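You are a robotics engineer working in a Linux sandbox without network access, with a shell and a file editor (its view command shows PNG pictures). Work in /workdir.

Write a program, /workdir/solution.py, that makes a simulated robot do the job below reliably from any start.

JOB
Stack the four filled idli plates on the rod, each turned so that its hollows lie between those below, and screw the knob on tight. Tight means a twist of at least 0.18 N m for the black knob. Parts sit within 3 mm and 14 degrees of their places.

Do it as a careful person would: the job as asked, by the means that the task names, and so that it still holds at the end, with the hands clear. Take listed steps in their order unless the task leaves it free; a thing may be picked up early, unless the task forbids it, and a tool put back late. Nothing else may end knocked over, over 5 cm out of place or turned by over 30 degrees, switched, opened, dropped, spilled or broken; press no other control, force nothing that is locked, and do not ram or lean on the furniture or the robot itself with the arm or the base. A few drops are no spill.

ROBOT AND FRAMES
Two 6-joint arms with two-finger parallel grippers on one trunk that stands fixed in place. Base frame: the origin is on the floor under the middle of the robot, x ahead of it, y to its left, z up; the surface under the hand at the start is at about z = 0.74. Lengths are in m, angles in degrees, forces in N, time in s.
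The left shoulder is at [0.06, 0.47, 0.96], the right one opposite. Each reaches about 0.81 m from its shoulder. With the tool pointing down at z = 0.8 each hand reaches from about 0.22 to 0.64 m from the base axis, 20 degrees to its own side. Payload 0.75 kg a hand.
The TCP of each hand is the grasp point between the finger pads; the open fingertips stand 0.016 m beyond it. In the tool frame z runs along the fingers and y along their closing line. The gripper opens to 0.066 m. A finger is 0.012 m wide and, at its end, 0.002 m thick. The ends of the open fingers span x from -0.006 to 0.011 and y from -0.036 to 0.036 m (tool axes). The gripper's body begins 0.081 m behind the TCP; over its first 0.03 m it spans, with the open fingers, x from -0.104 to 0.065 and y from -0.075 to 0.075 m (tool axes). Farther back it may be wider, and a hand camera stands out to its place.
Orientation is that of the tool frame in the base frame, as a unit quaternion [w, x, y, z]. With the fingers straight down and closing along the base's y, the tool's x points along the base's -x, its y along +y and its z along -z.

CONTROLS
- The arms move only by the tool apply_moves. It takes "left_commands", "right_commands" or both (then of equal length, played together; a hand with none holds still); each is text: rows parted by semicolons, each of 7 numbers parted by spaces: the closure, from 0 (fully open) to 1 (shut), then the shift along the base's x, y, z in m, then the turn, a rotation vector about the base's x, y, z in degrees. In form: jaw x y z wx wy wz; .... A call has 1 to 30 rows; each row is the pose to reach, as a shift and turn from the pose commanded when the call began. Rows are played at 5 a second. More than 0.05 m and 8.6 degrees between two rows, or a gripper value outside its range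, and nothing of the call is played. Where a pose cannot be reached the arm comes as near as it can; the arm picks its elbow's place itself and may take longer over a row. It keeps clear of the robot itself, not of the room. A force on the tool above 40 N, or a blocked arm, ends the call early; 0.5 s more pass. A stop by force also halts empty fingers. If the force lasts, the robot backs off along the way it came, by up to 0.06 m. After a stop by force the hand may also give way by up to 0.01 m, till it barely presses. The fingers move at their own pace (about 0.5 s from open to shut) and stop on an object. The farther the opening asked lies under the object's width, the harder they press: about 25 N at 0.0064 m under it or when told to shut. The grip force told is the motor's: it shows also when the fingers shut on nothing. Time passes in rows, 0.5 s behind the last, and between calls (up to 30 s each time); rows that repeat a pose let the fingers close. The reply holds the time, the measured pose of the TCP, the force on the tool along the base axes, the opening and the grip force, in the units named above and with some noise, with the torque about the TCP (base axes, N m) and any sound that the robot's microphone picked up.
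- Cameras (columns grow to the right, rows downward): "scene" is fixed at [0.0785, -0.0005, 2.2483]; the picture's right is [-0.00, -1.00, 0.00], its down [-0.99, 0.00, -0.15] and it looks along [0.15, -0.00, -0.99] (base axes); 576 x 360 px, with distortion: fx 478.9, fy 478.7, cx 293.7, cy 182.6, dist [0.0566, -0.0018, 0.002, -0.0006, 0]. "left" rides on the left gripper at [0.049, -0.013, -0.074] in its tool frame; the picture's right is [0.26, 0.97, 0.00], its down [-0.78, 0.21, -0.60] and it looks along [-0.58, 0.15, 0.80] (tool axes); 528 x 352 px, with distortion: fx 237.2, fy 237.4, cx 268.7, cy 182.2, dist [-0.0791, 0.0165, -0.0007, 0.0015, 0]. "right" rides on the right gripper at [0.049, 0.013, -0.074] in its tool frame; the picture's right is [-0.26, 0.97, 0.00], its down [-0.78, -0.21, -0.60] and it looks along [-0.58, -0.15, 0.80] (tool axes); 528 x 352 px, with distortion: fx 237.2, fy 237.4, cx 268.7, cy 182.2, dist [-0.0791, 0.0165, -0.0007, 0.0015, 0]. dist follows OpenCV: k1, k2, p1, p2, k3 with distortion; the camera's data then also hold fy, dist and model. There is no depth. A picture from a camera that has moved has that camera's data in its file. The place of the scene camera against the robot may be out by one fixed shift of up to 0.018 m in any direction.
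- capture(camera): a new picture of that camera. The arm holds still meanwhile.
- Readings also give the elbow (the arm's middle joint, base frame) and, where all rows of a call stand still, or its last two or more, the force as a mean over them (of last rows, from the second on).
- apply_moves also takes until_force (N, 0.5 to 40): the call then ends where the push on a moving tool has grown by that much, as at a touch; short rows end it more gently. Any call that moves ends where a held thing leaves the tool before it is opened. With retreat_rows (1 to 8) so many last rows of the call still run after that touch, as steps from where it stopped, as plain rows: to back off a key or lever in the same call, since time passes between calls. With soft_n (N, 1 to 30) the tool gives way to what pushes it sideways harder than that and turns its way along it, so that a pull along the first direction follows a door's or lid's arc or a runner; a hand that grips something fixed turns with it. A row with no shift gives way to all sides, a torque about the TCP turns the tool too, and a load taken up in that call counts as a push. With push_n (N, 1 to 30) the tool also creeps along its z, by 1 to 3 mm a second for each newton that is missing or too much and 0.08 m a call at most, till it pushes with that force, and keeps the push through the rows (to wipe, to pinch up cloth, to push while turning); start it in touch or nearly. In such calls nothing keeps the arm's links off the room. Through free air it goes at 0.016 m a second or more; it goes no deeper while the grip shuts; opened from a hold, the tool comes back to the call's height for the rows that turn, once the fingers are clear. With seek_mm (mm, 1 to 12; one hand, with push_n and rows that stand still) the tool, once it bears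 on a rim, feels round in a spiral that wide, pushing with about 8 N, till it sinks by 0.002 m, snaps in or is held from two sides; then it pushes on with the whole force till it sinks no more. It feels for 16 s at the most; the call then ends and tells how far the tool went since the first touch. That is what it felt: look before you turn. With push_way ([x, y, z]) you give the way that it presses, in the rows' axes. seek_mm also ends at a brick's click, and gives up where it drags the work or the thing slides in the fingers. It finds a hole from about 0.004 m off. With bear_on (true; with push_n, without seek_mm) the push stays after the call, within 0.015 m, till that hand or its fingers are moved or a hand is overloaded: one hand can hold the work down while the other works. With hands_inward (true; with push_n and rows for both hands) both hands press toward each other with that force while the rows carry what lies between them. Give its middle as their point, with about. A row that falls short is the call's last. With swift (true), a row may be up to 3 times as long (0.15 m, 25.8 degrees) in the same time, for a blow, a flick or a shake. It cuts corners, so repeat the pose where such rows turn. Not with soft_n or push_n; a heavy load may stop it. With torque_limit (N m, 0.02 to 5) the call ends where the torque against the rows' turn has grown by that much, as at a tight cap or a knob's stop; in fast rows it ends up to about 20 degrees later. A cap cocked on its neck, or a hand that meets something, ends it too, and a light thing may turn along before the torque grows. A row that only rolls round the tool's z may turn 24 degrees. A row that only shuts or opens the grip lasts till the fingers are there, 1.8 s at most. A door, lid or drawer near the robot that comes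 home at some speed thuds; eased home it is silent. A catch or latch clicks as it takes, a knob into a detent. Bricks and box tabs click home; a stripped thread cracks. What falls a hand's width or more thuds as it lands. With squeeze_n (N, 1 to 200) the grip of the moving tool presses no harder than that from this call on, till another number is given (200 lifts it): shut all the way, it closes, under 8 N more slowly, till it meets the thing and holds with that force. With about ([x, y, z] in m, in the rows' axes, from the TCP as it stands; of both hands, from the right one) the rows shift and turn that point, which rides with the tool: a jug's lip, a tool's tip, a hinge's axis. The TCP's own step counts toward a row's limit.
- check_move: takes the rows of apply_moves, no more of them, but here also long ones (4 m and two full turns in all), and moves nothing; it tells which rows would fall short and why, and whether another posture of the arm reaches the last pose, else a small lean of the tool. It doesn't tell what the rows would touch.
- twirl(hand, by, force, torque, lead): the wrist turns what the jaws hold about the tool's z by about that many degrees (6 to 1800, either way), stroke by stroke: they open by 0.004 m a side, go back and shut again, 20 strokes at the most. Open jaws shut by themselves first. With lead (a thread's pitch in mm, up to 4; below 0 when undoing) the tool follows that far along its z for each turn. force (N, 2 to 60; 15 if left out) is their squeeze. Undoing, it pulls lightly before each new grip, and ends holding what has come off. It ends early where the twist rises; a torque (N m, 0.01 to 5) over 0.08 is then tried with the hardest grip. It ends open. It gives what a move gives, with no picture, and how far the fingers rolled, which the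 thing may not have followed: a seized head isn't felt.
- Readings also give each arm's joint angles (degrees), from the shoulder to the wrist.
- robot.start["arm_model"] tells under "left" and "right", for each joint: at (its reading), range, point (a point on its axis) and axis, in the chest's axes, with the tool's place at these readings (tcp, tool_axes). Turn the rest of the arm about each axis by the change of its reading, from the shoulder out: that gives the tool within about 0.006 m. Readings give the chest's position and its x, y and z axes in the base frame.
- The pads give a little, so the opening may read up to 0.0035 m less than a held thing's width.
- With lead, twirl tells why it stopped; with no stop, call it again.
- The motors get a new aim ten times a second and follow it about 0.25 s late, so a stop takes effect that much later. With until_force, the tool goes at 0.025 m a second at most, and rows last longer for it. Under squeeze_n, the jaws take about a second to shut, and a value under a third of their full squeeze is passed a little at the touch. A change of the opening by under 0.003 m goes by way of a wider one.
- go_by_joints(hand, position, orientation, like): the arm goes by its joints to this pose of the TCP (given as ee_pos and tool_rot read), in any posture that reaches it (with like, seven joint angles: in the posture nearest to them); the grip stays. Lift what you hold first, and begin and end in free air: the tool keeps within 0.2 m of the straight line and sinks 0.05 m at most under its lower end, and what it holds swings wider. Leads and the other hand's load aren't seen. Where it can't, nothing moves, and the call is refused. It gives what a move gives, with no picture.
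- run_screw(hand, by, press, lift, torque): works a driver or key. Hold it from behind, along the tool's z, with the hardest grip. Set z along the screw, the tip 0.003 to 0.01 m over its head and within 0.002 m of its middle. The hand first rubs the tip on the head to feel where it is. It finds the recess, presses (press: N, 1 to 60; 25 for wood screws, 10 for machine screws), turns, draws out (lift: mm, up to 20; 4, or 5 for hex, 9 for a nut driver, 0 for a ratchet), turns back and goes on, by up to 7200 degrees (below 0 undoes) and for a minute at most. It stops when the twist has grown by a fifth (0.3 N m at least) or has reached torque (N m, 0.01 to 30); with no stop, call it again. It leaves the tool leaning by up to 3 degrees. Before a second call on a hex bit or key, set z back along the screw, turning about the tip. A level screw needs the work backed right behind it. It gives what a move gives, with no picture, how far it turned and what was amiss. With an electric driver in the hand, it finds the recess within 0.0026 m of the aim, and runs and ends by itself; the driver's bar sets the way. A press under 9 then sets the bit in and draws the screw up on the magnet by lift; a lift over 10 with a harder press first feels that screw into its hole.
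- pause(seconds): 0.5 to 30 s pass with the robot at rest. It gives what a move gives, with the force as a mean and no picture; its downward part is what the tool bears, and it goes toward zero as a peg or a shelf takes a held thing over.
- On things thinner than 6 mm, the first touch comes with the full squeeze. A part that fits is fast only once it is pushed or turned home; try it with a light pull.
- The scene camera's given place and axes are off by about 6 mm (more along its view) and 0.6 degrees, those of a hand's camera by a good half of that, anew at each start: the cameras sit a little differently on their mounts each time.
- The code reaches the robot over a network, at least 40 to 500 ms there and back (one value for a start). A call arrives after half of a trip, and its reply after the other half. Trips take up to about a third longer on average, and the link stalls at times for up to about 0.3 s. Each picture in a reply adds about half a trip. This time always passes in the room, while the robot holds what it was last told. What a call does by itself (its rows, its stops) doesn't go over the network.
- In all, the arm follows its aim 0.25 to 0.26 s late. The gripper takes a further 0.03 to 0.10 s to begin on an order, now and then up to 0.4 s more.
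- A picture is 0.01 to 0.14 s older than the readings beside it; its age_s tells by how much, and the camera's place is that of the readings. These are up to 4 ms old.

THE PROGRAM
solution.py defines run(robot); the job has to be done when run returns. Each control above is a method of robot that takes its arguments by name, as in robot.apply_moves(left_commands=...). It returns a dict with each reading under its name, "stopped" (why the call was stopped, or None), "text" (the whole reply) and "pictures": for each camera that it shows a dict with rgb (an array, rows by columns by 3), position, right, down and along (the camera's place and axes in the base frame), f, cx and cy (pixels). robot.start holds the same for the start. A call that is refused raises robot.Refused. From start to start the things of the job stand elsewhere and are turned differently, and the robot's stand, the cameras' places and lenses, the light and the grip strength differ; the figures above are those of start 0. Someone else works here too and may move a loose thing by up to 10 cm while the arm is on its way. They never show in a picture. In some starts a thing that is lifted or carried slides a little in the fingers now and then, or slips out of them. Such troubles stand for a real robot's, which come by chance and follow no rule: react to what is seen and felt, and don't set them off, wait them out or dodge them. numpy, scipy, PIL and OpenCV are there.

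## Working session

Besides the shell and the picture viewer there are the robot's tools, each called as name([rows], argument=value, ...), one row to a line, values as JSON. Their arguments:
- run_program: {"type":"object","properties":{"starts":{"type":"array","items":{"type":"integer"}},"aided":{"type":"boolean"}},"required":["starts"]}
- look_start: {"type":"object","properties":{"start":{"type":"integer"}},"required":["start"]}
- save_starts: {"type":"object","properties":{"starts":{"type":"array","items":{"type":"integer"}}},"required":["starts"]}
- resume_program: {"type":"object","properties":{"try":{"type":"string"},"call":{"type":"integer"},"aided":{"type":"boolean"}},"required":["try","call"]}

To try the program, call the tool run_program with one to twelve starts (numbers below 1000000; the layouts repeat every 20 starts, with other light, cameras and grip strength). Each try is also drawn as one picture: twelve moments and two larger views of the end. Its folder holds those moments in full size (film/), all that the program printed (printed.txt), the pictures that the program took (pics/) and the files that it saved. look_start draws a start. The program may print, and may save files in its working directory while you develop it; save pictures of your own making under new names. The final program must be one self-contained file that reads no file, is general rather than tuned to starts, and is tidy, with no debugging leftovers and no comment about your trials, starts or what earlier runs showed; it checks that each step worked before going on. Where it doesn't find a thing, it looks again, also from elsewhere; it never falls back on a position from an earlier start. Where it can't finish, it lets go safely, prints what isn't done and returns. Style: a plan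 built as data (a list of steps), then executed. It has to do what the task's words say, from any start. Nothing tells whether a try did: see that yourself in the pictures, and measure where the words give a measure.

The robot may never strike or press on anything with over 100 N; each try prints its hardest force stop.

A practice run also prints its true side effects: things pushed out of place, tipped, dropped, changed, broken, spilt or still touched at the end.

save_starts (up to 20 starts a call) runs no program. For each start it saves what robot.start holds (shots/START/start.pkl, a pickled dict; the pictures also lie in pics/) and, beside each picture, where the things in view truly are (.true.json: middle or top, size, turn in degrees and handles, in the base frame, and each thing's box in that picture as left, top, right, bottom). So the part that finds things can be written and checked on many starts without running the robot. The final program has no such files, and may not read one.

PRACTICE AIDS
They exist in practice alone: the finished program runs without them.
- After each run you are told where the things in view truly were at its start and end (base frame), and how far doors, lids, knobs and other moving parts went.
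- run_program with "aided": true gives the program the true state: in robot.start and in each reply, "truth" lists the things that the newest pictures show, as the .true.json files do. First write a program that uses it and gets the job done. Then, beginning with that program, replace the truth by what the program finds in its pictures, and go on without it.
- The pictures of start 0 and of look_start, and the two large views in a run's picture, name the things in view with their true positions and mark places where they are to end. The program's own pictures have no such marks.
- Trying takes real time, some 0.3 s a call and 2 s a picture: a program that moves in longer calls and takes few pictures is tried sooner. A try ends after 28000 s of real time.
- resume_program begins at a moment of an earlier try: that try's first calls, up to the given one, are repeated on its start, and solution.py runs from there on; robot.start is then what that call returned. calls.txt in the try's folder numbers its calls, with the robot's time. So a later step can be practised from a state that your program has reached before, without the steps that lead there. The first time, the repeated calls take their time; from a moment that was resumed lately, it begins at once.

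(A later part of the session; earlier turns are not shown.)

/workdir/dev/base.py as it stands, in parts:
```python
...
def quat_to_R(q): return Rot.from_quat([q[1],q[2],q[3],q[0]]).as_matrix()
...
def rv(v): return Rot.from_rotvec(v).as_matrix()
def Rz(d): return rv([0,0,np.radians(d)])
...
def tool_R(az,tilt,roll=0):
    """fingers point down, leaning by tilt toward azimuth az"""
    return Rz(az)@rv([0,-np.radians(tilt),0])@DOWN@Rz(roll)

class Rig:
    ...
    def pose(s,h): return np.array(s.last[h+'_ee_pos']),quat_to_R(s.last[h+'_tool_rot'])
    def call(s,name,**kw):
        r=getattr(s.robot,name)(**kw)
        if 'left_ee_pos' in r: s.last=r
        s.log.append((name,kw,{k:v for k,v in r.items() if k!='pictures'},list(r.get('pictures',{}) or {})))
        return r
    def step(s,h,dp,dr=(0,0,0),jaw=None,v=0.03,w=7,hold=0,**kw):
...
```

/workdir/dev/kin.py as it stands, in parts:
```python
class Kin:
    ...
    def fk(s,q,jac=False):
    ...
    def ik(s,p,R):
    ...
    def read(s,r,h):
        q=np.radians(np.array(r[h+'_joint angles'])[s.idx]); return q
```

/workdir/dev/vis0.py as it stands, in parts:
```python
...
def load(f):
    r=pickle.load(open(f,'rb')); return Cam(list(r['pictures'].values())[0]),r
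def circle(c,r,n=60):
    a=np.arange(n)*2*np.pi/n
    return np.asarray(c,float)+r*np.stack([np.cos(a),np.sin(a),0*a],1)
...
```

run_program(starts=[3,6], aided=true)

```text
start 3: the program ran to its end; ended at 156 s after 128 calls; force stops 0; side effects: none; picture: runs/004_start3/film.png
truly, at the start (base frame, m): idli stand rod middle [0.499, 0.069, 0.835], turned -91.0 degrees; idli plate middle [0.435, 0.506, 0.762], turned 177.0 degrees; idli plate middle [0.45, 0.295, 0.762], turned 122.0 degrees; idli plate middle [0.498, -0.119, 0.762], turned 150.0 degrees; idli plate middle [0.486, -0.318, 0.762], turned 108.0 degrees; black knob middle [0.42, -0.214, 0.76], turned 87.0 degrees; long brown tray middle [0.492, -0.219, 0.746], turned -93.0 degrees; long green tray middle [0.45, 0.395, 0.746], turned -90.0 degrees
truly, at the end (base frame, m): idli stand rod middle [0.499, 0.069, 0.835], turned -91.0 degrees; idli plate middle [0.435, 0.506, 0.762], turned 177.0 degrees; idli plate middle [0.45, 0.295, 0.762], turned 122.0 degrees; idli plate middle [0.498, -0.119, 0.762], turned 150.0 degrees; idli plate middle [0.486, -0.318, 0.762], turned 108.0 degrees; black knob middle [0.42, -0.214, 0.76], turned 87.0 degrees; long green tray middle [0.45, 0.395, 0.746], turned -90.0 degrees; long brown tray middle [0.492, -0.219, 0.746], turned -93.0 degrees; red checked cloth middle [0.652, 0.67, 0.764]
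[  3.11689422   6.97824881 112.47748944  47.38568154  53.37757409
 -93.8918028 ]

start 6: the program ran to its end; ended at 108 s after 128 calls; force stops 0; side effects: none; picture: runs/004_start6/film.png
truly, at the start (base frame, m): idli stand rod middle [0.466, 0.105, 0.835], turned -84.0 degrees; idli plate middle [0.39, 0.529, 0.762], turned 95.0 degrees; idli plate middle [0.372, 0.33, 0.762], turned 117.0 degrees; idli plate middle [0.429, -0.098, 0.762], turned 149.0 degrees; idli plate middle [0.416, -0.298, 0.762], turned 107.0 degrees; black knob middle [0.351, -0.193, 0.76], turned 86.0 degrees; long brown tray middle [0.422, -0.198, 0.746], turned -94.0 degrees; long green tray middle [0.381, 0.429, 0.746], turned -95.0 degrees
truly, at the end (base frame, m): idli stand rod middle [0.466, 0.105, 0.835], turned -84.0 degrees; idli plate middle [0.39, 0.529, 0.762], turned 95.0 degrees; idli plate middle [0.372, 0.33, 0.762], turned 117.0 degrees; idli plate middle [0.429, -0.098, 0.762], turned 149.0 degrees; idli plate middle [0.416, -0.298, 0.762], turned 107.0 degrees; black knob middle [0.351, -0.193, 0.76], turned 86.0 degrees; long green tray middle [0.381, 0.429, 0.746], turned -95.0 degrees; long brown tray middle [0.422, -0.198, 0.746], turned -94.0 degrees; red checked cloth middle [0.601, 0.67, 0.764]
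[  3.14820071   6.98346166 112.43740753  47.36936028  53.39790199
 -93.85619436]
```

```bash
cd /workdir; python3 -c "import matplotlib; print(matplotlib.__version__)"; cat > /tmp/t.py <<'EOF'
exec(open('dev/base.py').read()); exec(open('dev/kin.py').read())
np.set_printoptions(precision=2,suppress=True,linewidth=200)
for st in (3,6):
    s=pickle.load(open(f'shots/{st}/start.pkl','rb')); K=Kin(s,'left')
    rec=pickle.load(open(f'runs/004_start{st}/rec.pkl','rb'))
    Qc=np.array([np.degrees(K.ik(p,R)) for p,R,r in rec]); Q=np.array([np.degrees(K.ik(np.array(r['left_ee_pos']),quat_to_R(r['left_tool_rot']))) for p,R,r in rec])
    T=np.array([K.fk(np.radians(q),True)[2].T@np.r_[r['left_wrist_force'],r['left_moment']] for q,(p,R,r) in zip(Q,rec)])
    print((Q-Qc)[:4]); print((Q-Qc)[-4:])
    for j in range(6):
        sl=slice(3+20*j,24+20*j)
        print(j,'cmd',Qc[sl,j]-Qc[0,j]); print('  q  ',Q[sl,j]-Qc[0,j]); 
        if st==3: print('  tau',T[sl,j])
        print('   kp',np.polyfit(np.radians(Q-Qc)[:,j],T[:,j],1))
EOF
python3 /tmp/t.py
```

```text
[[-0.61 -0.72  0.27 -0.26  1.85  0.22]
 [-0.68 -0.67  0.26 -0.12  1.86 -0.11]
 [-0.67 -0.62  0.19 -0.1   1.84 -0.01]
 [-0.69 -0.61  0.2   0.02  1.79 -0.13]]
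[[-0.46  0.4  -0.69 -0.19  2.21  0.33]
 [-0.42  0.34 -0.64 -0.3   2.07  0.46]
 [-0.42  0.34 -0.64 -0.3   2.07  0.46]
 [-0.42  0.33 -0.61 -0.28  2.05  0.43]]
0 cmd [ 0.   0.4  0.8  1.2  1.6  2.   2.4  2.   1.6  1.2  0.8  0.4 -0.  -0.4 -0.8 -1.2 -1.6 -2.  -2.4 -1.2 -0. ]
  q   [-0.69 -0.45 -0.12  0.48  1.01  1.38  1.86  1.83  1.09  0.78  0.36 -0.03 -0.27 -0.73 -1.22 -1.51 -1.77 -2.1  -2.8  -1.68 -0.33]
  tau [ 1.31  1.25  1.31  0.5   0.55  0.37  0.34  1.05  0.82  1.09  0.31  1.41  1.34  1.97  0.99  1.38 -0.13  0.15  1.57  0.05  0.61]
   kp [49.94  0.69]
1 cmd [-0.   0.4  0.8  1.2  1.6  2.   2.4  2.   1.6  1.2  0.8  0.4 -0.  -0.4 -0.8 -1.2 -1.6 -2.  -2.4 -1.2 -0. ]
  q   [ 0.    0.1   0.5   0.74  1.17  1.74  2.01  2.02  2.01  1.96  1.96  2.03  1.94  1.73  1.23  0.73  0.34  0.04 -0.23 -0.19 -0.19]
  tau [-0.35 -0.3  -0.48 -1.58 -0.78 -0.45 -1.35 -0.29  0.73  0.65  1.06  0.95  2.02  2.    2.1   2.04  2.18  1.9   1.77 -0.63 -1.17]
   kp [47.6  -0.27]
2 cmd [ 0.   0.4  0.8  1.2  1.6  2.   2.4  2.   1.6  1.2  0.8  0.4  0.  -0.4 -0.8 -1.2 -1.6 -2.  -2.4 -1.2  0. ]
  q   [-0.92 -0.82 -0.26  0.28  0.32  0.59  1.33  1.52  1.38  0.83  0.66 -0.01 -0.16 -0.45 -1.18 -1.42 -2.22 -2.52 -2.6  -2.74 -1.31]
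  tau [-1.17 -1.29 -2.02 -2.15 -1.17 -2.08 -2.13  0.81  3.57  3.68  3.53  3.68  3.73  3.18  3.84  3.87  4.28  3.61  3.71 -2.37 -1.96]
   kp [230.31   3.11]
3 cmd [-0.  1.  2.  3.  4.  5.  6.  5.  4.  3.  2.  1. -0. -1. -2. -3. -4. -5. -6. -3. -0.]
  q   [-0.13  0.8   1.54  2.38  3.48  4.37  5.22  4.85  4.15  3.17  2.05  1.19  0.04 -1.02 -2.24 -2.78 -3.78 -4.69 -6.06 -3.52 -0.44]
  tau [ 0.49  0.34  0.3   0.07  0.12  0.37  0.68  0.07  0.61  0.65  0.36  0.31  0.06 -0.1   0.08  0.21  0.17  0.36 -0.26 -0.4   0.35]
   kp [31.76  0.04]
4 cmd [-0.   0.7  1.4  2.1  2.8  3.5  4.2  3.5  2.8  2.1  1.4  0.7 -0.  -0.7 -1.4 -2.1 -2.8 -3.5 -4.2 -2.1 -0. ]
  q   [ 2.5   2.46  3.22  4.    4.47  5.25  6.02  6.06  5.26  4.49  3.76  3.3   2.35  1.82  1.45  0.43  0.16 -0.99 -1.54 -0.35  1.61]
  tau [-0.45 -1.44 -0.2  -0.41 -0.81 -0.    0.41  0.82  0.19  0.57 -0.02  0.12  0.28  0.39  0.58 -0.06  0.44 -0.17  0.15 -0.77 -0.31]
   kp [43.07 -1.29]
5 cmd [-0.  1.  2.  3.  4.  5.  6.  5.  4.  3.  2.  1. -0. -1. -2. -3. -4. -5. -6. -3. -0.]
  q   [ 0.51  0.65  2.34  2.99  3.93  4.83  5.98  5.22  4.28  3.42  2.59  1.44  0.69 -0.28 -0.95 -2.29 -3.21 -4.24 -5.19 -2.99  0.04]
  tau [ 0.06 -0.1   0.05 -0.05 -0.07 -0.11 -0.07 -0.05 -0.02  0.05 -0.08 -0.02 -0.03 -0.01  0.04  0.02 -0.02  0.   -0.02 -0.02 -0.  ]
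   kp [ 2.4  -0.02]
[[-0.22 -0.5   0.22 -0.01  1.52  0.48]
 [-0.42 -0.3   0.11  0.2   1.62  0.15]
 [-0.42 -0.28  0.05  0.19  1.64  0.18]
 [-0.43 -0.27  0.02  0.17  1.66  0.2 ]]
[[-0.52  0.39 -0.46  0.19  1.83 -0.17]
 [-0.54  0.4  -0.45  0.2   1.83 -0.2 ]
 [-0.55  0.41 -0.44  0.2   1.83 -0.23]
 [-0.57  0.42 -0.42  0.25  1.79 -0.2 ]]
0 cmd [ 0.   0.4  0.8  1.2  1.6  2.   2.4  2.   1.6  1.2  0.8  0.4  0.  -0.4 -0.8 -1.2 -1.6 -2.  -2.4 -1.2  0. ]
  q   [-0.43 -0.24  0.15  0.64  0.92  1.28  1.69  1.65  1.3   0.8   0.54 -0.21 -0.42 -0.87 -1.26 -1.42 -1.98 -2.31 -2.95 -1.89 -0.76]
   kp [139.53   1.57]
1 cmd [-0.   0.4  0.8  1.2  1.6  2.   2.4  2.   1.6  1.2  0.8  0.4 -0.  -0.4 -0.8 -1.2 -1.6 -2.  -2.4 -1.2 -0. ]
  q   [ 0.01  0.13  0.65  0.89  1.24  1.69  2.06  2.17  2.16  2.14  2.14  2.1   2.02  1.45  1.22  0.75  0.39 -0.26 -0.65 -0.7  -0.34]
   kp [62.41 -0.5 ]
2 cmd [ 0.   0.4  0.8  1.2  1.6  2.   2.4  2.   1.6  1.2  0.8  0.4  0.  -0.4 -0.8 -1.2 -1.6 -2.  -2.4 -1.2  0. ]
  q   [-0.48 -0.25 -0.15  0.49  0.63  1.17  1.58  1.73  1.48  1.02  0.61  0.58  0.01 -0.42 -1.18 -1.44 -1.68 -2.1  -2.47 -1.96 -0.73]
   kp [294.37   2.64]
3 cmd [ 0.  1.  2.  3.  4.  5.  6.  5.  4.  3.  2.  1.  0. -1. -2. -3. -4. -5. -6. -3.  0.]
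  q   [ 0.11  0.73  1.67  2.67  3.82  4.53  5.95  5.29  4.15  3.3   2.36  1.47  0.22 -0.48 -1.73 -2.62 -3.58 -4.53 -5.49 -3.25 -0.27]
   kp [18.02 -0.09]
4 cmd [-0.   0.7  1.4  2.1  2.8  3.5  4.2  3.5  2.8  2.1  1.4  0.7 -0.  -0.7 -1.4 -2.1 -2.8 -3.5 -4.2 -2.1 -0. ]
  q   [ 2.01  2.18  2.93  3.72  4.51  5.22  5.91  5.71  5.    4.09  3.28  2.93  2.35  1.49  0.83  0.2  -0.66 -1.13 -2.1  -0.87  1.49]
   kp [40.59 -0.96]
5 cmd [-0.  1.  2.  3.  4.  5.  6.  5.  4.  3.  2.  1. -0. -1. -2. -3. -4. -5. -6. -3. -0.]
  q   [-0.05  0.77  1.56  2.73  3.83  4.23  5.3   5.5   4.37  3.05  2.44  0.92  0.35 -0.75 -1.69 -2.79 -3.55 -4.94 -5.41 -3.15 -0.27]
   kp [3.83 0.  ]Traceback (most recent call last):
  File "<string>", line 1, in <module>
    import matplotlib; print(matplotlib.__version__)
    ^^^^^^^^^^^^^^^^^
ModuleNotFoundError: No module named 'matplotlib'
```

```bash
cd /workdir; cat > /tmp/t.py <<'EOF'
exec(open('dev/base.py').read()); exec(open('dev/kin.py').read())
np.set_printoptions(precision=2,suppress=True,linewidth=200)
st=3
s=pickle.load(open(f'shots/{st}/start.pkl','rb')); K=Kin(s,'left')
rec=pickle.load(open(f'runs/004_start{st}/rec.pkl','rb'))
for p,R,r in rec[:14]+rec[104:116]:
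    q=np.degrees(K.ik(np.array(r['left_ee_pos']),quat_to_R(r['left_tool_rot']))-K.ik(p,R))
    print(r['t'],(r['left_ee_pos']-p)*1000,q,r['left_wrist_force'])
EOF
python3 /tmp/t.py
cat > dev/e2.py <<'EOF'
def run(robot):
    g=Rig(robot); K=Kin(robot.start,'left'); h='left'
    cmd=list(g.pose(h)); rec=[]
    def note(tag,r): rec.append((tag,cmd[0],cmd[1],{k:v for k,v in r.items() if k not in('pictures','text','truth')}))
    def to(tag,p,R,**kw):
        r=g.step(h,p-cmd[0],np.degrees(Rot.from_matrix(R@cmd[1].T).as_rotvec()),**kw); cmd[0]=p; cmd[1]=R
        note(tag,r); return r
    p=np.array([0.48,0.12,1.05]); R=tool_R(-90,50)
    to('go',p,R); p=p-[0,0,0.04]; to('go',p,R,v=0.01)
    for k in range(3): note('pause',robot.pause(seconds=1))
    for k in range(14): p=p+[0.0002,0,0]; to('x.2',p,R)
    for k in range(10): p=p+[0,0,-0.0002]; to('z.2',p,R)
    for k in range(8):
        p=p+[0,0,-0.001]; to('z1',p,R); note('pause',robot.pause(seconds=1))
    for k in range(8): p=p+[0,0,-0.001]; to('z1slow',p,R,v=0.0002,hold=3)
    for k in range(8): p=p+[0,0,-0.003]; to('z3uf',p,R,until_force=20)
    for k in range(8): p=p+[0,0,-0.01]; to('z10',p,R,v=0.002)
    pickle.dump(rec,open('rec.pkl','wb'))
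EOF
cat dev/base.py dev/kin.py dev/e2.py > solution.py
```

```text
3.3 [-6.   2.3  3.5] [-0.61 -0.72  0.27 -0.26  1.85  0.22] [-11.4, -0.6, -1.5]
4.4 [-5.7  2.5  3.4] [-0.68 -0.67  0.26 -0.12  1.86 -0.11] [-10.2, -0.6, -0.9]
5.5 [-5.3  2.4  3.5] [-0.67 -0.62  0.19 -0.1   1.84 -0.01] [-9.1, -0.6, 0.7]
6.6 [-5.   2.4  3.6] [-0.69 -0.61  0.2   0.02  1.79 -0.13] [-8.7, -0.6, 0.0]
7.7 [-4.91  3.69  3.8 ] [-0.85 -0.6   0.06 -0.24  2.03  0.02] [-12.0, 0.5, -2.3]
8.9 [-5.41  3.77  3.2 ] [-0.92 -0.44 -0.01 -0.23  2.36  0.26] [-11.4, 0.4, -1.2]
10.0 [-5.38  2.55  3.3 ] [-0.72 -0.44 -0.04 -0.23  2.25  0.49] [-8.0, 2.3, -0.8]
11.1 [-4.93  2.02  3.6 ] [-0.59 -0.42 -0.17 -0.38  2.18  0.69] [-7.7, 1.4, -0.9]
12.2 [-4.47  2.08  3.7 ] [-0.62 -0.37 -0.23 -0.31  2.18  0.58] [-6.7, 1.7, 0.7]
13.5 [-4.29  1.63  3.8 ] [-0.54 -0.33 -0.33 -0.36  2.2   0.67] [-6.6, 2.0, 0.9]
14.6 [-5.07 -0.92  3.4 ] [-0.17 -0.29 -0.27 -0.27  2.06  0.34] [-7.1, 0.2, 0.7]
15.7 [-4.73  0.72  3.2 ] [-0.51 -0.14 -0.38 -0.18  2.44  0.21] [-4.9, 0.0, 0.5]
16.8 [-4.88  0.15  2.8 ] [-0.42 -0.13 -0.32 -0.14  2.32  0.14] [-5.8, -0.6, -0.5]
17.9 [-4.21  0.27  2.9 ] [-0.44 -0.12 -0.32 -0.06  2.15  0.06] [-0.8, 0.0, 0.9]
121.5 [-1.3  1.1  1. ] [-0.49  0.34 -0.6  -0.07  1.71 -0.35] [4.0, 0.1, 1.8]
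122.7 [-1.9  0.8  1.1] [-0.43  0.3  -0.6  -0.21  1.82  0.34] [0.2, 0.0, 0.5]
123.7 [-2.4  0.7  1.1] [-0.41  0.29 -0.62 -0.32  1.96 -0.01] [-3.3, -1.7, 0.9]
124.8 [-2.4  0.7  1.1] [-0.44  0.33 -0.65 -0.26  2.05 -0.07] [1.2, 0.0, 1.0]
125.9 [-2.51  0.8   1.  ] [-0.45  0.33 -0.65 -0.3   2.07 -0.17] [2.1, 0.1, 0.8]
127.1 [-2.51  0.8   1.  ] [-0.47  0.32 -0.61 -0.2   2.05 -0.02] [1.6, 0.5, 0.0]
128.2 [-2.01  0.9   0.9 ] [-0.49  0.31 -0.52 -0.03  1.82  0.22] [1.7, -0.2, 0.6]
129.3 [-2.1  0.8  0.9] [-0.48  0.29 -0.47  0.03  1.78  0.28] [4.7, 0.5, 1.8]
130.6 [-2.2  0.8  0.8] [-0.47  0.32 -0.53 -0.08  1.87  0.42] [3.2, -0.6, 0.2]
131.8 [-2.4  0.8  0.6] [-0.46  0.33 -0.52 -0.14  1.89  0.59] [5.1, 0.2, 1.7]
132.9 [-2.7  1.3  0.1] [-0.47  0.31 -0.46 -0.31  1.84  0.44] [-1.3, -0.2, -1.1]
134.0 [-2.6  1.   0.4] [-0.46  0.31 -0.49 -0.22  1.87  0.69] [-0.3, 0.5, -0.2]
```

run_program(starts=[14])

```text
start 14: the program ran to its end; ended at 96 s after 69 calls; force stops 0; side effects: none; picture: runs/005_start14/film.png
truly, at the start (base frame, m): idli stand rod middle [0.473, -0.064, 0.835], turned -64.0 degrees; idli plate middle [0.344, 0.362, 0.762], turned 101.0 degrees; idli plate middle [0.347, 0.162, 0.762], turned 123.0 degrees; idli plate middle [0.359, -0.289, 0.762], turned 145.0 degrees; idli plate middle [0.33, -0.487, 0.762], turned 103.0 degrees; black knob middle [0.274, -0.378, 0.76], turned 82.0 degrees; long brown tray middle [0.345, -0.388, 0.746], turned -98.0 degrees; long green tray middle [0.346, 0.262, 0.746], turned -89.0 degrees
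truly, at the end (base frame, m): idli stand rod middle [0.473, -0.064, 0.835], turned -64.0 degrees; idli plate middle [0.344, 0.362, 0.762], turned 101.0 degrees; idli plate middle [0.347, 0.162, 0.762], turned 123.0 degrees; idli plate middle [0.359, -0.289, 0.762], turned 145.0 degrees; idli plate middle [0.33, -0.487, 0.762], turned 103.0 degrees; black knob middle [0.274, -0.378, 0.76], turned 82.0 degrees; long green tray middle [0.346, 0.262, 0.746], turned -89.0 degrees; long brown tray middle [0.345, -0.388, 0.746], turned -98.0 degrees; red checked cloth middle [0.552, 0.52, 0.764]
```

```bash
cd /workdir; cat > /tmp/t.py <<'EOF'
exec(open('dev/base.py').read()); exec(open('dev/kin.py').read())
np.set_printoptions(precision=2,suppress=True,linewidth=200)
st=14
s=pickle.load(open(f'shots/{st}/start.pkl','rb')); K=Kin(s,'left')
rec=pickle.load(open(f'runs/005_start{st}/rec.pkl','rb'))
for tag,p,R,r in rec:
    q=np.degrees(K.ik(np.array(r['left_ee_pos']),quat_to_R(r['left_tool_rot']))-K.ik(p,R))
    print(tag,(r['left_ee_pos']-p)*1000,q,r['stopped'] or '')
EOF
python3 /tmp/t.py
```

```text
go [-3.4  2.4  3.2] [-0.28 -0.   -0.72 -0.15  2.06  1.11] 
go [-1.7  0.9  8.2] [-0.34  0.18 -1.76 -0.18  2.74  1.15] 
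pause [-1.7  1.1  7. ] [-0.35  0.19 -1.57 -0.15  2.59  1.06] 
pause [-1.8  1.2  6.5] [-0.35  0.24 -1.59 -0.21  2.65  1.09] 
pause [-1.7  1.6  6. ] [-0.39  0.21 -1.43 -0.16  2.53  1.11] 
x.2 [-1.8  1.6  5.7] [-0.38  0.2  -1.37 -0.14  2.49  1.06] 
x.2 [-2.   1.6  5.5] [-0.37  0.23 -1.41 -0.22  2.57  1.15] 
x.2 [-2.2  1.5  5.2] [-0.35  0.22 -1.33 -0.19  2.51  1.11] 
x.2 [-2.3  1.6  5.1] [-0.35  0.19 -1.27 -0.18  2.5   1.08] 
x.2 [-2.4  1.6  5. ] [-0.35  0.13 -1.12 -0.07  2.36  0.93] 
x.2 [-2.6  1.6  4.8] [-0.37  0.2  -1.18 -0.05  2.51  0.98] 
x.2 [-2.5  1.7  3.8] [-0.34  0.17 -0.98 -0.08  2.25  1.  ] 
x.2 [-2.5  1.6  3.9] [-0.32  0.25 -1.18 -0.24  2.43  1.12] 
x.2 [-2.5  1.6  4. ] [-0.32  0.24 -1.19 -0.24  2.44  1.14] 
x.2 [-2.5  1.5  2.8] [-0.34  0.33 -1.03 -0.02  2.34  0.96] 
x.2 [-2.5  1.5  2.9] [-0.34  0.32 -1.04 -0.03  2.35  0.98] 
x.2 [-2.6  1.5  3. ] [-0.34  0.3  -1.03 -0.03  2.35  0.99] 
x.2 [-2.6  1.4  3. ] [-0.33  0.31 -1.04 -0.03  2.34  1.  ] 
x.2 [-2.5  1.4  3.1] [-0.33  0.32 -1.08 -0.04  2.36  1.02] 
z.2 [-2.4  1.4  3.3] [-0.34  0.33 -1.14 -0.06  2.39  1.06] 
z.2 [-2.3  1.4  3.5] [-0.34  0.34 -1.19 -0.08  2.43  1.09] 
z.2 [-2.2  1.5  3.7] [-0.36  0.34 -1.23 -0.09  2.46  1.12] 
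z.2 [-2.1  1.5  3.9] [-0.36  0.35 -1.28 -0.11  2.49  1.15] 
z.2 [-2.   1.5  4. ] [-0.37  0.36 -1.32 -0.12  2.51  1.17] 
z.2 [-2.1  1.6  4. ] [-0.38  0.28 -1.16 -0.02  2.39  1.03] 
z.2 [-2.1  1.6  4.1] [-0.38  0.28 -1.17 -0.03  2.4   1.04] 
z.2 [-2.   1.6  4.2] [-0.34  0.32 -1.36 -0.28  2.51  1.2 ] 
z.2 [-1.9  1.6  4.3] [-0.35  0.33 -1.4  -0.29  2.54  1.22] 
z.2 [-1.8  1.6  4.4] [-0.39  0.31 -1.29 -0.06  2.46  1.1 ] 
z1 [-1.8  1.6  5.3] [-0.42  0.36 -1.54 -0.13  2.74  0.97] 
pause [-1.8  1.9  5.1] [-0.41  0.26 -1.38 -0.21  2.56  1.08] 
z1 [-1.7  1.9  6. ] [-0.45  0.31 -1.61 -0.18  2.84  1.05] 
pause [-1.6  1.9  5.7] [-0.42  0.26 -1.5  -0.26  2.65  1.18] 
z1 [-1.1  1.5  6.3] [-0.41  0.39 -1.83 -0.34  2.83  1.22] 
pause [-1.1  1.6  5.9] [-0.41  0.33 -1.64 -0.26  2.64  1.12] 
z1 [-1.2  1.8  6.1] [-0.44  0.3  -1.62 -0.22  2.7   1.02] 
pause [-1.   1.9  5.6] [-0.45  0.31 -1.53 -0.19  2.58  1.08] 
z1 [-0.5  1.8  6.1] [-0.45  0.24 -1.48 -0.15  2.36  0.97] 
pause [-0.7  1.8  5.5] [-0.44  0.23 -1.35 -0.1   2.28  0.87] 
z1 [-0.7  1.8  6.2] [-0.43  0.3  -1.67 -0.36  2.58  1.24] 
pause [-0.7  2.   5.8] [-0.48  0.34 -1.62 -0.23  2.63  1.12] 
z1 [-0.4  1.8  6.5] [-0.45  0.23 -1.54 -0.19  2.41  1.05] 
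pause [-0.2  1.8  5.9] [-0.46  0.35 -1.65 -0.26  2.49  1.1 ] 
z1 [-0.3  1.7  6.6] [-0.49  0.33 -1.69 -0.12  2.6   0.91] 
pause [-0.5  1.8  5.8] [-0.49  0.36 -1.59 -0.11  2.57  0.93] 
z1slow [-0.7  2.   5.4] [-0.48  0.35 -1.56 -0.22  2.59  1.07] 
z1slow [-0.8  1.9  4.8] [-0.46  0.37 -1.47 -0.19  2.51  0.99] 
z1slow [-1.   2.   5.3] [-0.46  0.34 -1.57 -0.32  2.66  1.18] 
z1slow [-0.7  1.9  5.8] [-0.48  0.37 -1.67 -0.28  2.72  1.02] 
z1slow [-0.7  2.   5.8] [-0.48  0.32 -1.59 -0.28  2.63  1.14] 
z1slow [-1.1  2.2  5.3] [-0.45  0.21 -1.36 -0.33  2.46  1.06] 
z1slow [-1.2  2.2  5.4] [-0.48  0.23 -1.36 -0.24  2.54  1.04] 
z1slow [-1.   2.   5.6] [-0.48  0.3  -1.53 -0.29  2.66  0.97] 
z3uf [-0.9  2.   6.6] [-0.46  0.12 -1.4  -0.26  2.46  0.91] 
z3uf [-0.5  1.8  6.7] [-0.46  0.16 -1.48 -0.26  2.44  1.  ] 
z3uf [-0.7  1.9  6.7] [-0.46  0.13 -1.45 -0.32  2.47  0.96] 
z3uf [-1.2  1.9  7.7] [-0.44 -0.05 -1.34 -0.34  2.46  1.11] 
z3uf [-1.1  1.7  7.9] [-0.42 -0.02 -1.45 -0.44  2.53  1.16] 
z3uf [-1.6  2.1  7. ] [-0.47 -0.02 -1.25 -0.33  2.56  1.08] 
z3uf [-1.5  2.   7.9] [-0.43 -0.11 -1.33 -0.51  2.55  1.28] 
z3uf [-1.3  1.7  7.6] [-0.41 -0.07 -1.32 -0.47  2.46  1.13] 
z10 [-1.3  1.7  6.8] [-0.4  -0.01 -1.31 -0.61  2.48  1.19] 
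z10 [-0.9  1.6  7.4] [-0.41 -0.02 -1.43 -0.76  2.54  1.37] 
z10 [-0.7  1.3  7.3] [-0.44  0.03 -1.41 -0.6   2.56  1.16] 
z10 [-2.   1.9  7.7] [-0.44 -0.29 -0.96 -0.62  2.47  1.08] 
z10 [-0.8  1.4  7.8] [-0.43 -0.14 -1.24 -0.77  2.46  1.42] 
z10 [-1.5  1.7  7.2] [-0.43 -0.25 -0.94 -0.74  2.34  1.28] 
z10 [-1.   1.4  7.2] [-0.42 -0.19 -1.07 -0.86  2.35  1.41] 
z10 [-1.3  1.8  6.8] [-0.45 -0.25 -0.88 -0.88  2.29  1.32] 
```

```bash
cd /workdir; cat > dev/vis.py <<'EOF'
import cv2
from scipy import ndimage

TABLE_Z = 0.74
UP = np.array([0.0, 0.0, 1.0])
PLATE_R, HOLLOW_R, HOLLOW_AT = 0.082, 0.0271, 0.0491
HUB_R, HUB_TOP, HUB_FOOT = 0.0105, 0.022, 0.014
PLATE_Z = 0.758

class Pose:
    def __init__(self, p, R=np.eye(3)):
        self.p, self.R = np.array(p, float), np.array(R, float)
    def __matmul__(self, other):
        return Pose(self.at(other.p), self.R @ other.R)
    def at(self, points):
        return np.asarray(points, float) @ self.R.T + self.p
    def inv(self):
        return Pose(-self.R.T @ self.p, self.R.T)
    def moved(self, twist):
        return Pose(self.p + twist[:3], rv(twist[3:6]) @ self.R)
    def twist_to(self, other):
        return np.r_[other.p - self.p, Rot.from_matrix(other.R @ self.R.T).as_rotvec()]
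    @property
    def axis(self):
        return self.R[:, 2]
    @property
    def yaw(self):
        return np.degrees(np.arctan2(self.R[1, 0], self.R[0, 0]))

class View:
    def __init__(self, picture):
        rgb = np.asarray(picture["rgb"], np.float32)
        self.rgb = rgb
        self.grey = rgb.mean(2)
        u, _, vt = np.linalg.svd(np.array([picture[k] for k in ("right", "down", "along")], float).T)
        self.pose = Pose(picture["position"], u @ vt)
        f = picture["f"]
        self.K = np.array([[f, 0, picture["cx"]], [0, picture.get("fy", f), picture["cy"]], [0, 0, 1.0]])
        self.dist = np.array(picture.get("dist", np.zeros(5)), float)

    def project(self, points):
        c = (np.asarray(points, float) - self.pose.p) @ self.pose.R
        x, y = (c[..., i] / np.maximum(c[..., 2], 1e-3) for i in (0, 1))
        k1, k2, p1, p2, k3 = self.dist
        r2 = np.minimum(x * x + y * y, 3.0)
        k = 1 + r2 * (k1 + r2 * (k2 + r2 * k3))
        xd = x * k + 2 * p1 * x * y + p2 * (r2 + 2 * x * x)
        yd = y * k + p1 * (r2 + 2 * y * y) + 2 * p2 * x * y
        return np.stack([xd, yd], -1) * self.K[[0, 1], [0, 1]] + self.K[:2, 2]

    def ray(self, pixel):
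        pixel = np.asarray(pixel, float)
        xy = cv2.undistortPointsIter(pixel.reshape(-1, 1, 2), self.K, self.dist, None, None, (3, 30, 1e-9)).reshape(pixel.shape)
        d = np.concatenate([xy, np.ones(pixel.shape[:-1] + (1,))], -1) @ self.pose.R.T
        return d / np.linalg.norm(d, axis=-1, keepdims=True)

    def inside(self, pixels, margin=0):
        h, w = self.grey.shape
        return ((pixels >= margin) & (pixels <= np.array([w, h]) - 1 - margin)).all(-1)

    def sample(self, image, pixels):
        px = pixels.astype(np.float32)
        return cv2.remap(image, px[..., 0], px[..., 1], cv2.INTER_LINEAR, borderMode=cv2.BORDER_REPLICATE)

def grid(centre, half, step):
    xs, ys = (np.arange(-round(h / step), round(h / step) + 1) * step for h in np.broadcast_to(half, 2))
    x, y = np.meshgrid(xs, ys, indexing="ij")
    return np.stack([x, y, 0 * x], -1) + centre

def correlate(image, kernel):
    return cv2.filter2D(image.astype(np.float32), -1, kernel.astype(np.float32), borderType=cv2.BORDER_REPLICATE)

def peaks(score, spacing, least):
    top = np.argwhere((score == ndimage.maximum_filter(score, spacing)) & (score > least))
    return sorted(map(tuple, top), key=lambda ij: -score[ij])

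def ring(radius, n, centre=(0, 0, 0)):
    a = np.arange(n) * 2 * np.pi / n
    out = np.stack([np.cos(a), np.sin(a), 0 * a], 1)
    return out * radius + centre, np.cross(UP, out)

HOLLOWS = [Rz(a) @ [HOLLOW_AT, 0, 0] for a in (0, 90, 180, 270)]

def plate_candidates(view, centre, half, step=0.003):
    ground = grid(centre, np.add(half, PLATE_R), step)
    pixels = view.project(ground)
    pale = view.sample(view.rgb.min(2), pixels)
    seen = view.inside(pixels)
    if not seen.any():
        return []
    pale = np.where(seen, pale, np.percentile(pale[seen], 25))
    k = grid(np.zeros(3), PLATE_R, step)
    r, a = np.hypot(k[..., 0], k[..., 1]), np.arctan2(k[..., 1], k[..., 0])
    body = (r < PLATE_R - 0.002) & (r > HUB_R + 0.004)
    mean = body / body.sum()
    spread = np.sqrt(np.maximum(correlate(pale ** 2, mean) - correlate(pale, mean) ** 2, 25.0 ** 2))
    yaws = np.arange(0, 90, 7.5)
    scores = []
    for yaw in yaws:
        batter = sum(np.linalg.norm(k - Rz(yaw) @ h, axis=-1) < HOLLOW_R for h in HOLLOWS)
        pattern = (batter - batter[body].mean()) / batter[body].std() * mean
        scores.append(correlate(pale, pattern) / spread)
    best, which = np.max(scores, 0), np.argmax(scores, 0)
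    return [(best[ij], Pose(ground[ij], Rz(yaws[which[ij]]))) for ij in peaks(best, int(0.12 / step), 0.3)]

def find_steps(view, image, pixels, normals, reach, signed=True):
    t = np.arange(-reach - 1.5, reach + 1.51, 0.5)
    line = view.sample(image, pixels[:, None] + t[:, None] * normals[:, None])
    drop = ndimage.gaussian_filter1d(line[:, :-2] - line[:, 2:], 1.0, axis=1)
    if drop.ndim == 3:
        drop = np.linalg.norm(drop, axis=2)
    elif not signed:
        drop = np.abs(drop)
    i = np.arange(len(pixels))
    k = drop[:, 1:-1].argmax(1) + 1
    a, b, c = drop[i, k - 1], drop[i, k], drop[i, k + 1]
    offset = t[1:-1][k] + 0.5 * np.clip(0.5 * (a - c) / np.minimum(a - 2 * b + c, -1e-6), -1, 1)
    return offset, b * (b >= a) * (b >= c) * view.inside(pixels, reach / 2 + 2)

def outward(view, points, tangents):
    pixels = view.project(points)
    t = view.project(points + 1e-4 * tangents) - pixels
    n = np.stack([-t[:, 1], t[:, 0]], 1)
    return pixels, n / (np.linalg.norm(n, axis=1, keepdims=True) + 1e-12)

BATTER_EDGE = [np.vstack(x) for x in zip(*(ring(HOLLOW_R, 64, h) for h in HOLLOWS))]

def fit_plate(view, pose, reaches=(12, 9, 6, 4, 3, 2, 2), prior=(0.03, 0.15)):
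    points, tangents = BATTER_EDGE
    start, swell = pose, 0.0
    stiff = np.r_[np.full(3, 1 / prior[0]), 1 / prior[1], 1 / prior[1], 1.0, 2.0]
    scale = min(1.0, view.K[0, 0] * HOLLOW_R / np.linalg.norm(pose.p - view.pose.p) / 25)
    for reach in reaches:
        reach = max(2, round(reach * scale))
        pixels, normals = outward(view, pose.at(points), tangents @ pose.R.T)
        offset, strength = find_steps(view, view.grey, pixels, normals, reach)
        found = strength > max(12.0, 0.4 * np.percentile(strength, 85))
        target = pixels + offset[:, None] * normals
        miss = lambda x: ((view.project(x.at(points)) - target) * normals).sum(1)
        for _ in range(4):
            e = miss(pose)
            J = np.stack([(miss(pose.moved(d)) - e) / 1e-5 for d in np.eye(6) * 1e-5] + [np.ones(len(e))], 1)
            e = e + swell
            w = found / (1 + (e / max(0.3, reach / 5)) ** 2) / max(1, reach / 2) ** 2
            H = J.T @ (J * w[:, None]) + np.diag(stiff ** 2)
            d = -np.linalg.solve(H, J.T @ (w * e) + stiff ** 2 * np.r_[start.twist_to(pose), swell])
            pose, swell = pose.moved(d), swell + d[6]
    good = found & (np.abs(e) < 0.7)
    pose.info = (swell, np.sqrt(np.mean(e[good] ** 2)) if good.any() else 9, np.sqrt(np.diag(np.linalg.inv(H))))
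    return pose, good.mean()
EOF
cat > dev/dbg.py <<'EOF'
import glob,json
np.set_printoptions(precision=2,suppress=True,linewidth=200)
def load(f):
    r=pickle.load(open(f,'rb')); return View(list(r['pictures'].values())[0]),r
def draw(view,curves,scale=2,box=None,cols=None):
    im=cv2.resize(np.clip(view.rgb,0,255).astype(np.uint8),None,fx=scale,fy=scale,interpolation=cv2.INTER_CUBIC)
    for i,uv in enumerate(curves):
        for p in np.reshape(uv,(-1,2)):
            if np.all(np.abs(p)<2000): cv2.circle(im,(int(((p[0]+.5)*scale-.5)*16),int(((p[1]+.5)*scale-.5)*16)),10,(255,0,0) if cols is None else cols[i],-1,cv2.LINE_AA,4)
    if box is not None: im=crop(im,[b*scale for b in box])
    return im
def crop(im,b):
    b=[int(round(x)) for x in b]; P=1500
    return np.pad(im,((P,P),(P,P),(0,0)))[b[1]+P:b[3]+P,b[0]+P:b[2]+P].copy()
def tile(ims,cols):
    h=max(i.shape[0] for i in ims); w=max(i.shape[1] for i in ims)
    M=np.zeros((h*((len(ims)+cols-1)//cols),w*cols,3),np.uint8)
    for k,i in enumerate(ims): M[(k//cols)*h:(k//cols)*h+i.shape[0],(k%cols)*w:(k%cols)*w+i.shape[1]]=i
    return M
def save(im,f='/tmp/m0.png'): cv2.imwrite(f,np.clip(im,0,255).astype(np.uint8)[...,::-1])
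def things(st): return json.load(open(f'shots/{st}/pics/000_scene.true.json'))['things']
def start(st): return pickle.load(open(f'shots/{st}/start.pkl','rb'))
EOF
cat > /tmp/t.py <<'EOF'
for f in ('base','kin','vis','dbg'): exec(open(f'dev/{f}.py').read())
for st in range(0,20,2):
    s=start(st); T=[t for t in things(st) if t['name']=='idli plate']
    for cam in ('scene','left','right'):
        v=View(s['pictures'][cam]); t0=time.time(); out=[]
        for sc,p in plate_candidates(v,[0.43,0,PLATE_Z],(0.2,0.62))[:5]:
            q,g=fit_plate(v,p)
            t=min(T,key=lambda t:np.linalg.norm(t['centre']-q.p))
            out.append('%.2f/%.2f %s %.0f'%(sc,g,np.round((q.p-t['centre']+[0,0,.004])*1000).astype(int),(q.yaw-t['yaw']+45)%90-45))
        if cam!='right': print(st,cam,'%.1fs'%(time.time()-t0),' | '.join(out))
    for h in ('left',):
        c=Pose(s[h+'_ee_pos'],quat_to_R(s[h+'_tool_rot'])).inv()@View(s['pictures'][h]).pose
        print('   cam in tool',c.p*1000,np.degrees(Rot.from_matrix(c.R).as_rotvec()),s['pictures'][h]['f'],s['pictures'][h]['rgb'].shape)
EOF
python3 /tmp/t.py
```

```text
0 scene 0.7s 0.89/0.96 [ 6 -8  4] 1 | 0.57/0.61 [10 -6  7] 1 | 0.54/0.50 [ 2 -8  3] 1 | 0.45/0.38 [13 -8  4] 3 | 0.42/0.31 [-56 -28   5] 1
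0 left 0.6s 0.87/0.98 [ -6 -11 -11] 1 | 0.64/0.66 [ -2 -12  -5] 1 | 0.38/0.21 [71 25 10] 15 | 0.33/0.19 [ -17 -102   -1] -41 | 0.32/0.20 [-22  17   6] -41
   cam in tool [ 49.57 -12.9  -74.31] [-31.1  -23.86  72.38] 237.2 (352, 528, 3)
2 scene 0.6s 0.94/0.98 [-8 -5  8] 1 | 0.92/1.00 [ 1 -4  6] 1 | 0.92/1.00 [-5 -4  7] 1 | 0.92/1.00 [ 0 -4  7] 1 | 0.32/0.09 [-166 -303   -3] 4
2 left 0.6s 0.80/0.87 [-13 -13  -7] 1 | 0.80/0.92 [-11 -13   1] 1 | 0.44/0.59 [ -8 -15  13] 1 | 0.42/0.50 [-77 -26  15] 1 | 0.33/0.28 [-14  96  18] -18
   cam in tool [ 48.2  -12.35 -74.44] [-31.16 -23.93  72.48] 237.2 (352, 528, 3)
4 scene 0.6s 0.95/1.00 [-3  9 -4] -1 | 0.92/0.99 [ 3 10  9] -0 | 0.74/0.75 [ 2 10  3] -0 | 0.57/0.56 [-2 10  5] -0 | 0.52/0.47 [ 23 -55   0] -0
4 left 0.5s 0.87/0.93 [10  7 -6] -2 | 0.67/0.79 [35  8 15] -2 | 0.66/0.82 [26  7  9] -2 | 0.45/0.46 [-41  22   5] -2
   cam in tool [ 49.05 -12.01 -74.46] [-31.07 -23.96  72.44] 237.2 (352, 528, 3)
6 scene 0.6s 0.93/1.00 [ 9 -1  9] -0 | 0.90/0.99 [12 -1  6] -1 | 0.53/0.54 [10 -2  4] -0 | 0.51/0.49 [ 27 -70   3] -0 | 0.40/0.30 [87  7  7] -14
6 left 0.5s 0.94/1.00 [ -8 -25  -3] 2 | 0.89/0.98 [-15 -24 -11] 2 | 0.64/0.73 [ 10 -22  15] 2 | 0.34/0.12 [-48 162  29] -35
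   cam in tool [ 49.3  -13.2  -74.32] [-31.23 -23.97  72.47] 237.2 (352, 528, 3)
8 scene 0.5s 0.91/1.00 [16  1  5] 0 | 0.75/0.69 [16  1  5] 0 | 0.72/0.85 [15  2  8] 1 | 0.65/0.68 [16  1  5] 1 | 0.43/0.21 [-61  20   1] 21
8 left 0.6s 0.86/0.92 [  5   6 -13] 4 | 0.85/0.99 [-20   2 -12] 4 | 0.82/0.98 [-32   2 -15] 3 | 0.40/0.19 [111 294   2] 40 | 0.36/0.13 [ 141 -150   -9] 1
   cam in tool [ 48.12 -13.3  -74.29] [-31.25 -23.93  72.38] 237.2 (352, 528, 3)
10 scene 0.6s 0.93/1.00 [-20   7   9] 0 | 0.90/1.00 [-16   7   6] -0 | 0.82/0.86 [-16   7   6] -0 | 0.56/0.59 [-11 -62   3] -0 | 0.55/0.59 [-19   7   7] 0
10 left 0.6s 0.88/1.00 [-1  9  6] -2 | 0.80/0.97 [ 5  9 13] -2 | 0.53/0.55 [-11   7  -8] -2 | 0.51/0.45 [-15  76  -5] -2 | 0.35/0.25 [-96  49  -6] 30
   cam in tool [ 48.39 -13.41 -74.22] [-31.11 -23.98  72.53] 237.2 (352, 528, 3)
12 scene 0.6s 0.94/1.00 [  5 -28   3] -0 | 0.94/1.00 [  5 -27   1] -0 | 0.93/1.00 [  5 -28   7] 0 | 0.91/1.00 [  6 -27  11] 0 | 0.36/0.26 [-227  -59    2] 18
12 left 0.5s 0.79/0.86 [ 2  4 16] -1 | 0.76/0.93 [ 0  2 10] -1 | 0.47/0.50 [-20 -64   8] -1 | 0.39/0.22 [-25  78   0] -16 | 0.38/0.08 [-40 159  -8] -7
   cam in tool [ 49.15 -12.36 -74.23] [-31.05 -23.98  72.42] 237.2 (352, 528, 3)
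14 scene 0.6s 0.92/1.00 [  3 -21   5] -0 | 0.92/1.00 [  4 -21   2] -0 | 0.91/0.99 [  3 -21   7] -0 | 0.88/0.98 [  3 -20  -3] -0 | 0.52/0.50 [-13 -88  -2] -0
14 left 0.5s 0.89/0.99 [-27  10  -6] 3 | 0.87/0.98 [-37  10  -6] 3 | 0.71/0.80 [-3 11 -7] 3 | 0.40/0.17 [ 96 310  -5] 20 | 0.34/0.13 [  31 -170   17] -38
   cam in tool [ 49.02 -12.65 -74.34] [-31.17 -23.81  72.45] 237.2 (352, 528, 3)
16 scene 0.6s 0.95/1.00 [ 3 17  6] 0 | 0.90/0.92 [-1 19  8] 0 | 0.37/0.24 [-31 -58  18] -17 | 0.37/0.14 [-295 -130   -2] 17 | 0.35/0.18 [35 23 -3] 4
16 left 0.5s 0.94/1.00 [ 9 15  3] -0 | 0.85/0.92 [ 9 15 11] -0 | 0.56/0.64 [ 12  14 -15] 0 | 0.36/0.18 [ 62 195 -20] -36
   cam in tool [ 49.17 -13.05 -74.64] [-31.11 -24.11  72.43] 237.2 (352, 528, 3)
18 scene 0.6s 0.87/0.96 [ 11 -11   0] -0 | 0.53/0.66 [  8 -11   0] -0 | 0.52/0.46 [  8 -12  -2] -0 | 0.52/0.44 [ 12 -11  -1] -1 | 0.50/0.42 [-12  56   2] -0
18 left 0.6s 0.91/0.91 [ 6 11  1] -1 | 0.85/0.92 [ 2 10 -3] -1 | 0.38/0.31 [-25  73 -13] -1 | 0.36/0.26 [ 63  38 -11] 12 | 0.35/0.37 [ -7   7 -14] -1
   cam in tool [ 48.97 -12.41 -74.11] [-31.16 -23.87  72.45] 237.2 (352, 528, 3)
```

```bash
cd /workdir; cat > dev/rig2.py <<'EOF'
class Rig2(Rig):
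    def __init__(s,robot):
        super().__init__(robot); s.K={h:Kin(robot.start,h) for h in ('left','right')}
    def P(s,h): return Pose(*s.pose(h))
    def shift(s,h,tw,**kw): return s.step(h,tw[:3],np.degrees(tw[3:]),**kw)
    def reach(s,h,T,tol=0.001,atol=0.7,n=5,v=0.03,quiet=False,**kw):
        for i in range(n):
            tw=s.P(h).twist_to(T)
            if np.linalg.norm(tw[:3])<tol and np.degrees(np.linalg.norm(tw[3:]))<atol: break
            r=s.shift(h,tw,v=v if i==0 else min(v,0.003),**kw)
            if r['stopped']: break
        tw=T.twist_to(s.P(h))
        if not quiet: print(h,i,'err',np.round(tw[:3]*1000,1),np.round(np.degrees(tw[3:]),1),'F',s.last[h+'_wrist_force'],'q',s.last[h+'_joint angles'])
    def look(s,cam,tag):
        r=s.call('capture',camera=cam); r=dict(r); r['last']={k:v for k,v in s.last.items() if k not in('pictures','truth')}
        pickle.dump(r,open('snap_%02d_%s_%s.pkl'%(s.n,cam,tag),'wb')); s.n+=1
        return View(r['pictures'][cam])
    def grip(s,h,jaw,**kw): return s.step(h,[0,0,0],jaw=jaw,hold=3,**kw)
def see_plate(v,near,half=0.05):
    c=[fit_plate(v,p) for sc,p in plate_candidates(v,near,half,0.002)[:3]]
    p,g=max(c,key=lambda x:x[1]); print('  plate',np.round(p.p*1000,1),'axis',np.round(np.degrees(p.axis[:2]),1),'yaw %.1f support %.2f'%(p.yaw,g),'rms %.2f'%p.info[1]); return p
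CAM={'left':np.array([0.049,-0.013,-0.074]),'right':np.array([0.049,0.013,-0.074])}
def cam_pose(h,c,R): return Pose(np.asarray(c)-R@CAM[h],R)
def level(p): # rotation taking UP to p's axis
    a=np.cross(UP,p.axis); return rv(a/ max(np.linalg.norm(a),1e-9)*np.arcsin(np.linalg.norm(a)))
EOF
cat > dev/e3.py <<'EOF'
def run(robot):
    g=Rig2(robot); h='left'; o='right'
    T=robot.start['truth']
    st=np.array([t for t in T if 'stand' in t['name']][0]['centre']); st[2]=0.74
    pl=np.array(sorted([t['centre'] for t in T if t['name']=='idli plate' and t['centre'][1]>0.1],key=lambda c:c[1])[0]); pl[2]=PLATE_Z
    az=-100; d=Rz(az)@[1,0,0]
    g.reach(h,Pose(pl+[0,0,0.2]-0.03*d,tool_R(az,15)),n=1)
    g.reach(h,Pose(pl+[0,0,0.11]-0.05*d,tool_R(az,30)),n=1)
    P=see_plate(g.look(h,'look'),pl)
    def grasp(P,back,up,tilt=50):
        R=tool_R(az,tilt); return Pose(P.p,level(P))@Pose(UP*(0.014+up)-back*d-0.008*R[:,2],R)
    g.reach(h,grasp(P,0.02,0.05),tol=0.003,atol=1.5)
    P=see_plate(g.look(h,'pre'),P.p,0.03)
    g.reach(h,grasp(P,0,0.02),v=0.01,n=1,jaw=0.3)
    P2,sup=fit_plate(g.look(h,'pre2'),P); print(P2.p-P.p,sup)
    g.reach(o,cam_pose(o,pl+[0.0,-0.13,0.22],tool_R(80,0)),n=1) if 0 else None
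    g.reach(h,grasp(P,0,0),v=0.003)
    P2,sup=fit_plate(g.look(h,'at'),P); print(P2.p-P.p,sup)
    r=g.grip(h,1.0); print(r['left_opening'],r['left_gripper_force'],r['left_wrist_force'])
    v=g.look(h,'gripped'); P2,sup=fit_plate(v,P); print(P2.p-P.p,sup)
    inhand=g.P(h).inv()@P2
    g.reach(h,Pose(g.P(h).p+[0,0,0.08],g.P(h).R),v=0.01,n=2)
    P3,sup=fit_plate(g.look(h,'lifted'),g.P(h)@inhand); print((g.P(h).inv()@P3).p-inhand.p,sup)
    g.reach(h,Pose(g.P(h).p+[0,0,0.16],g.P(h).R),v=0.02,n=2)
    g.reach(h,Pose(st+[0,0,0.27],Rz(15)@g.P(h).R),v=0.02)
    c=(g.P(h)@inhand).p
    for k,(a,dist,dz,tilt,roll) in enumerate([(55,0.24,0.11,35,0),(55,0.22,0.02,50,0),(55,0.2,-0.05,65,0),(55,0.16,-0.09,78,0)]):
        g.reach(o,cam_pose(o,c-Rz(a)@[dist,0,0]+[0,0,dz],tool_R(a+10,tilt,roll)),n=2)
        v=g.look(o,'obs%d'%k)
        if k==0: see_plate(v,c)
    g.look('scene','x')
    g.save()
EOF
cat dev/base.py dev/kin.py dev/vis.py dev/rig2.py dev/e3.py > solution.py
```

```text
(no output)
```

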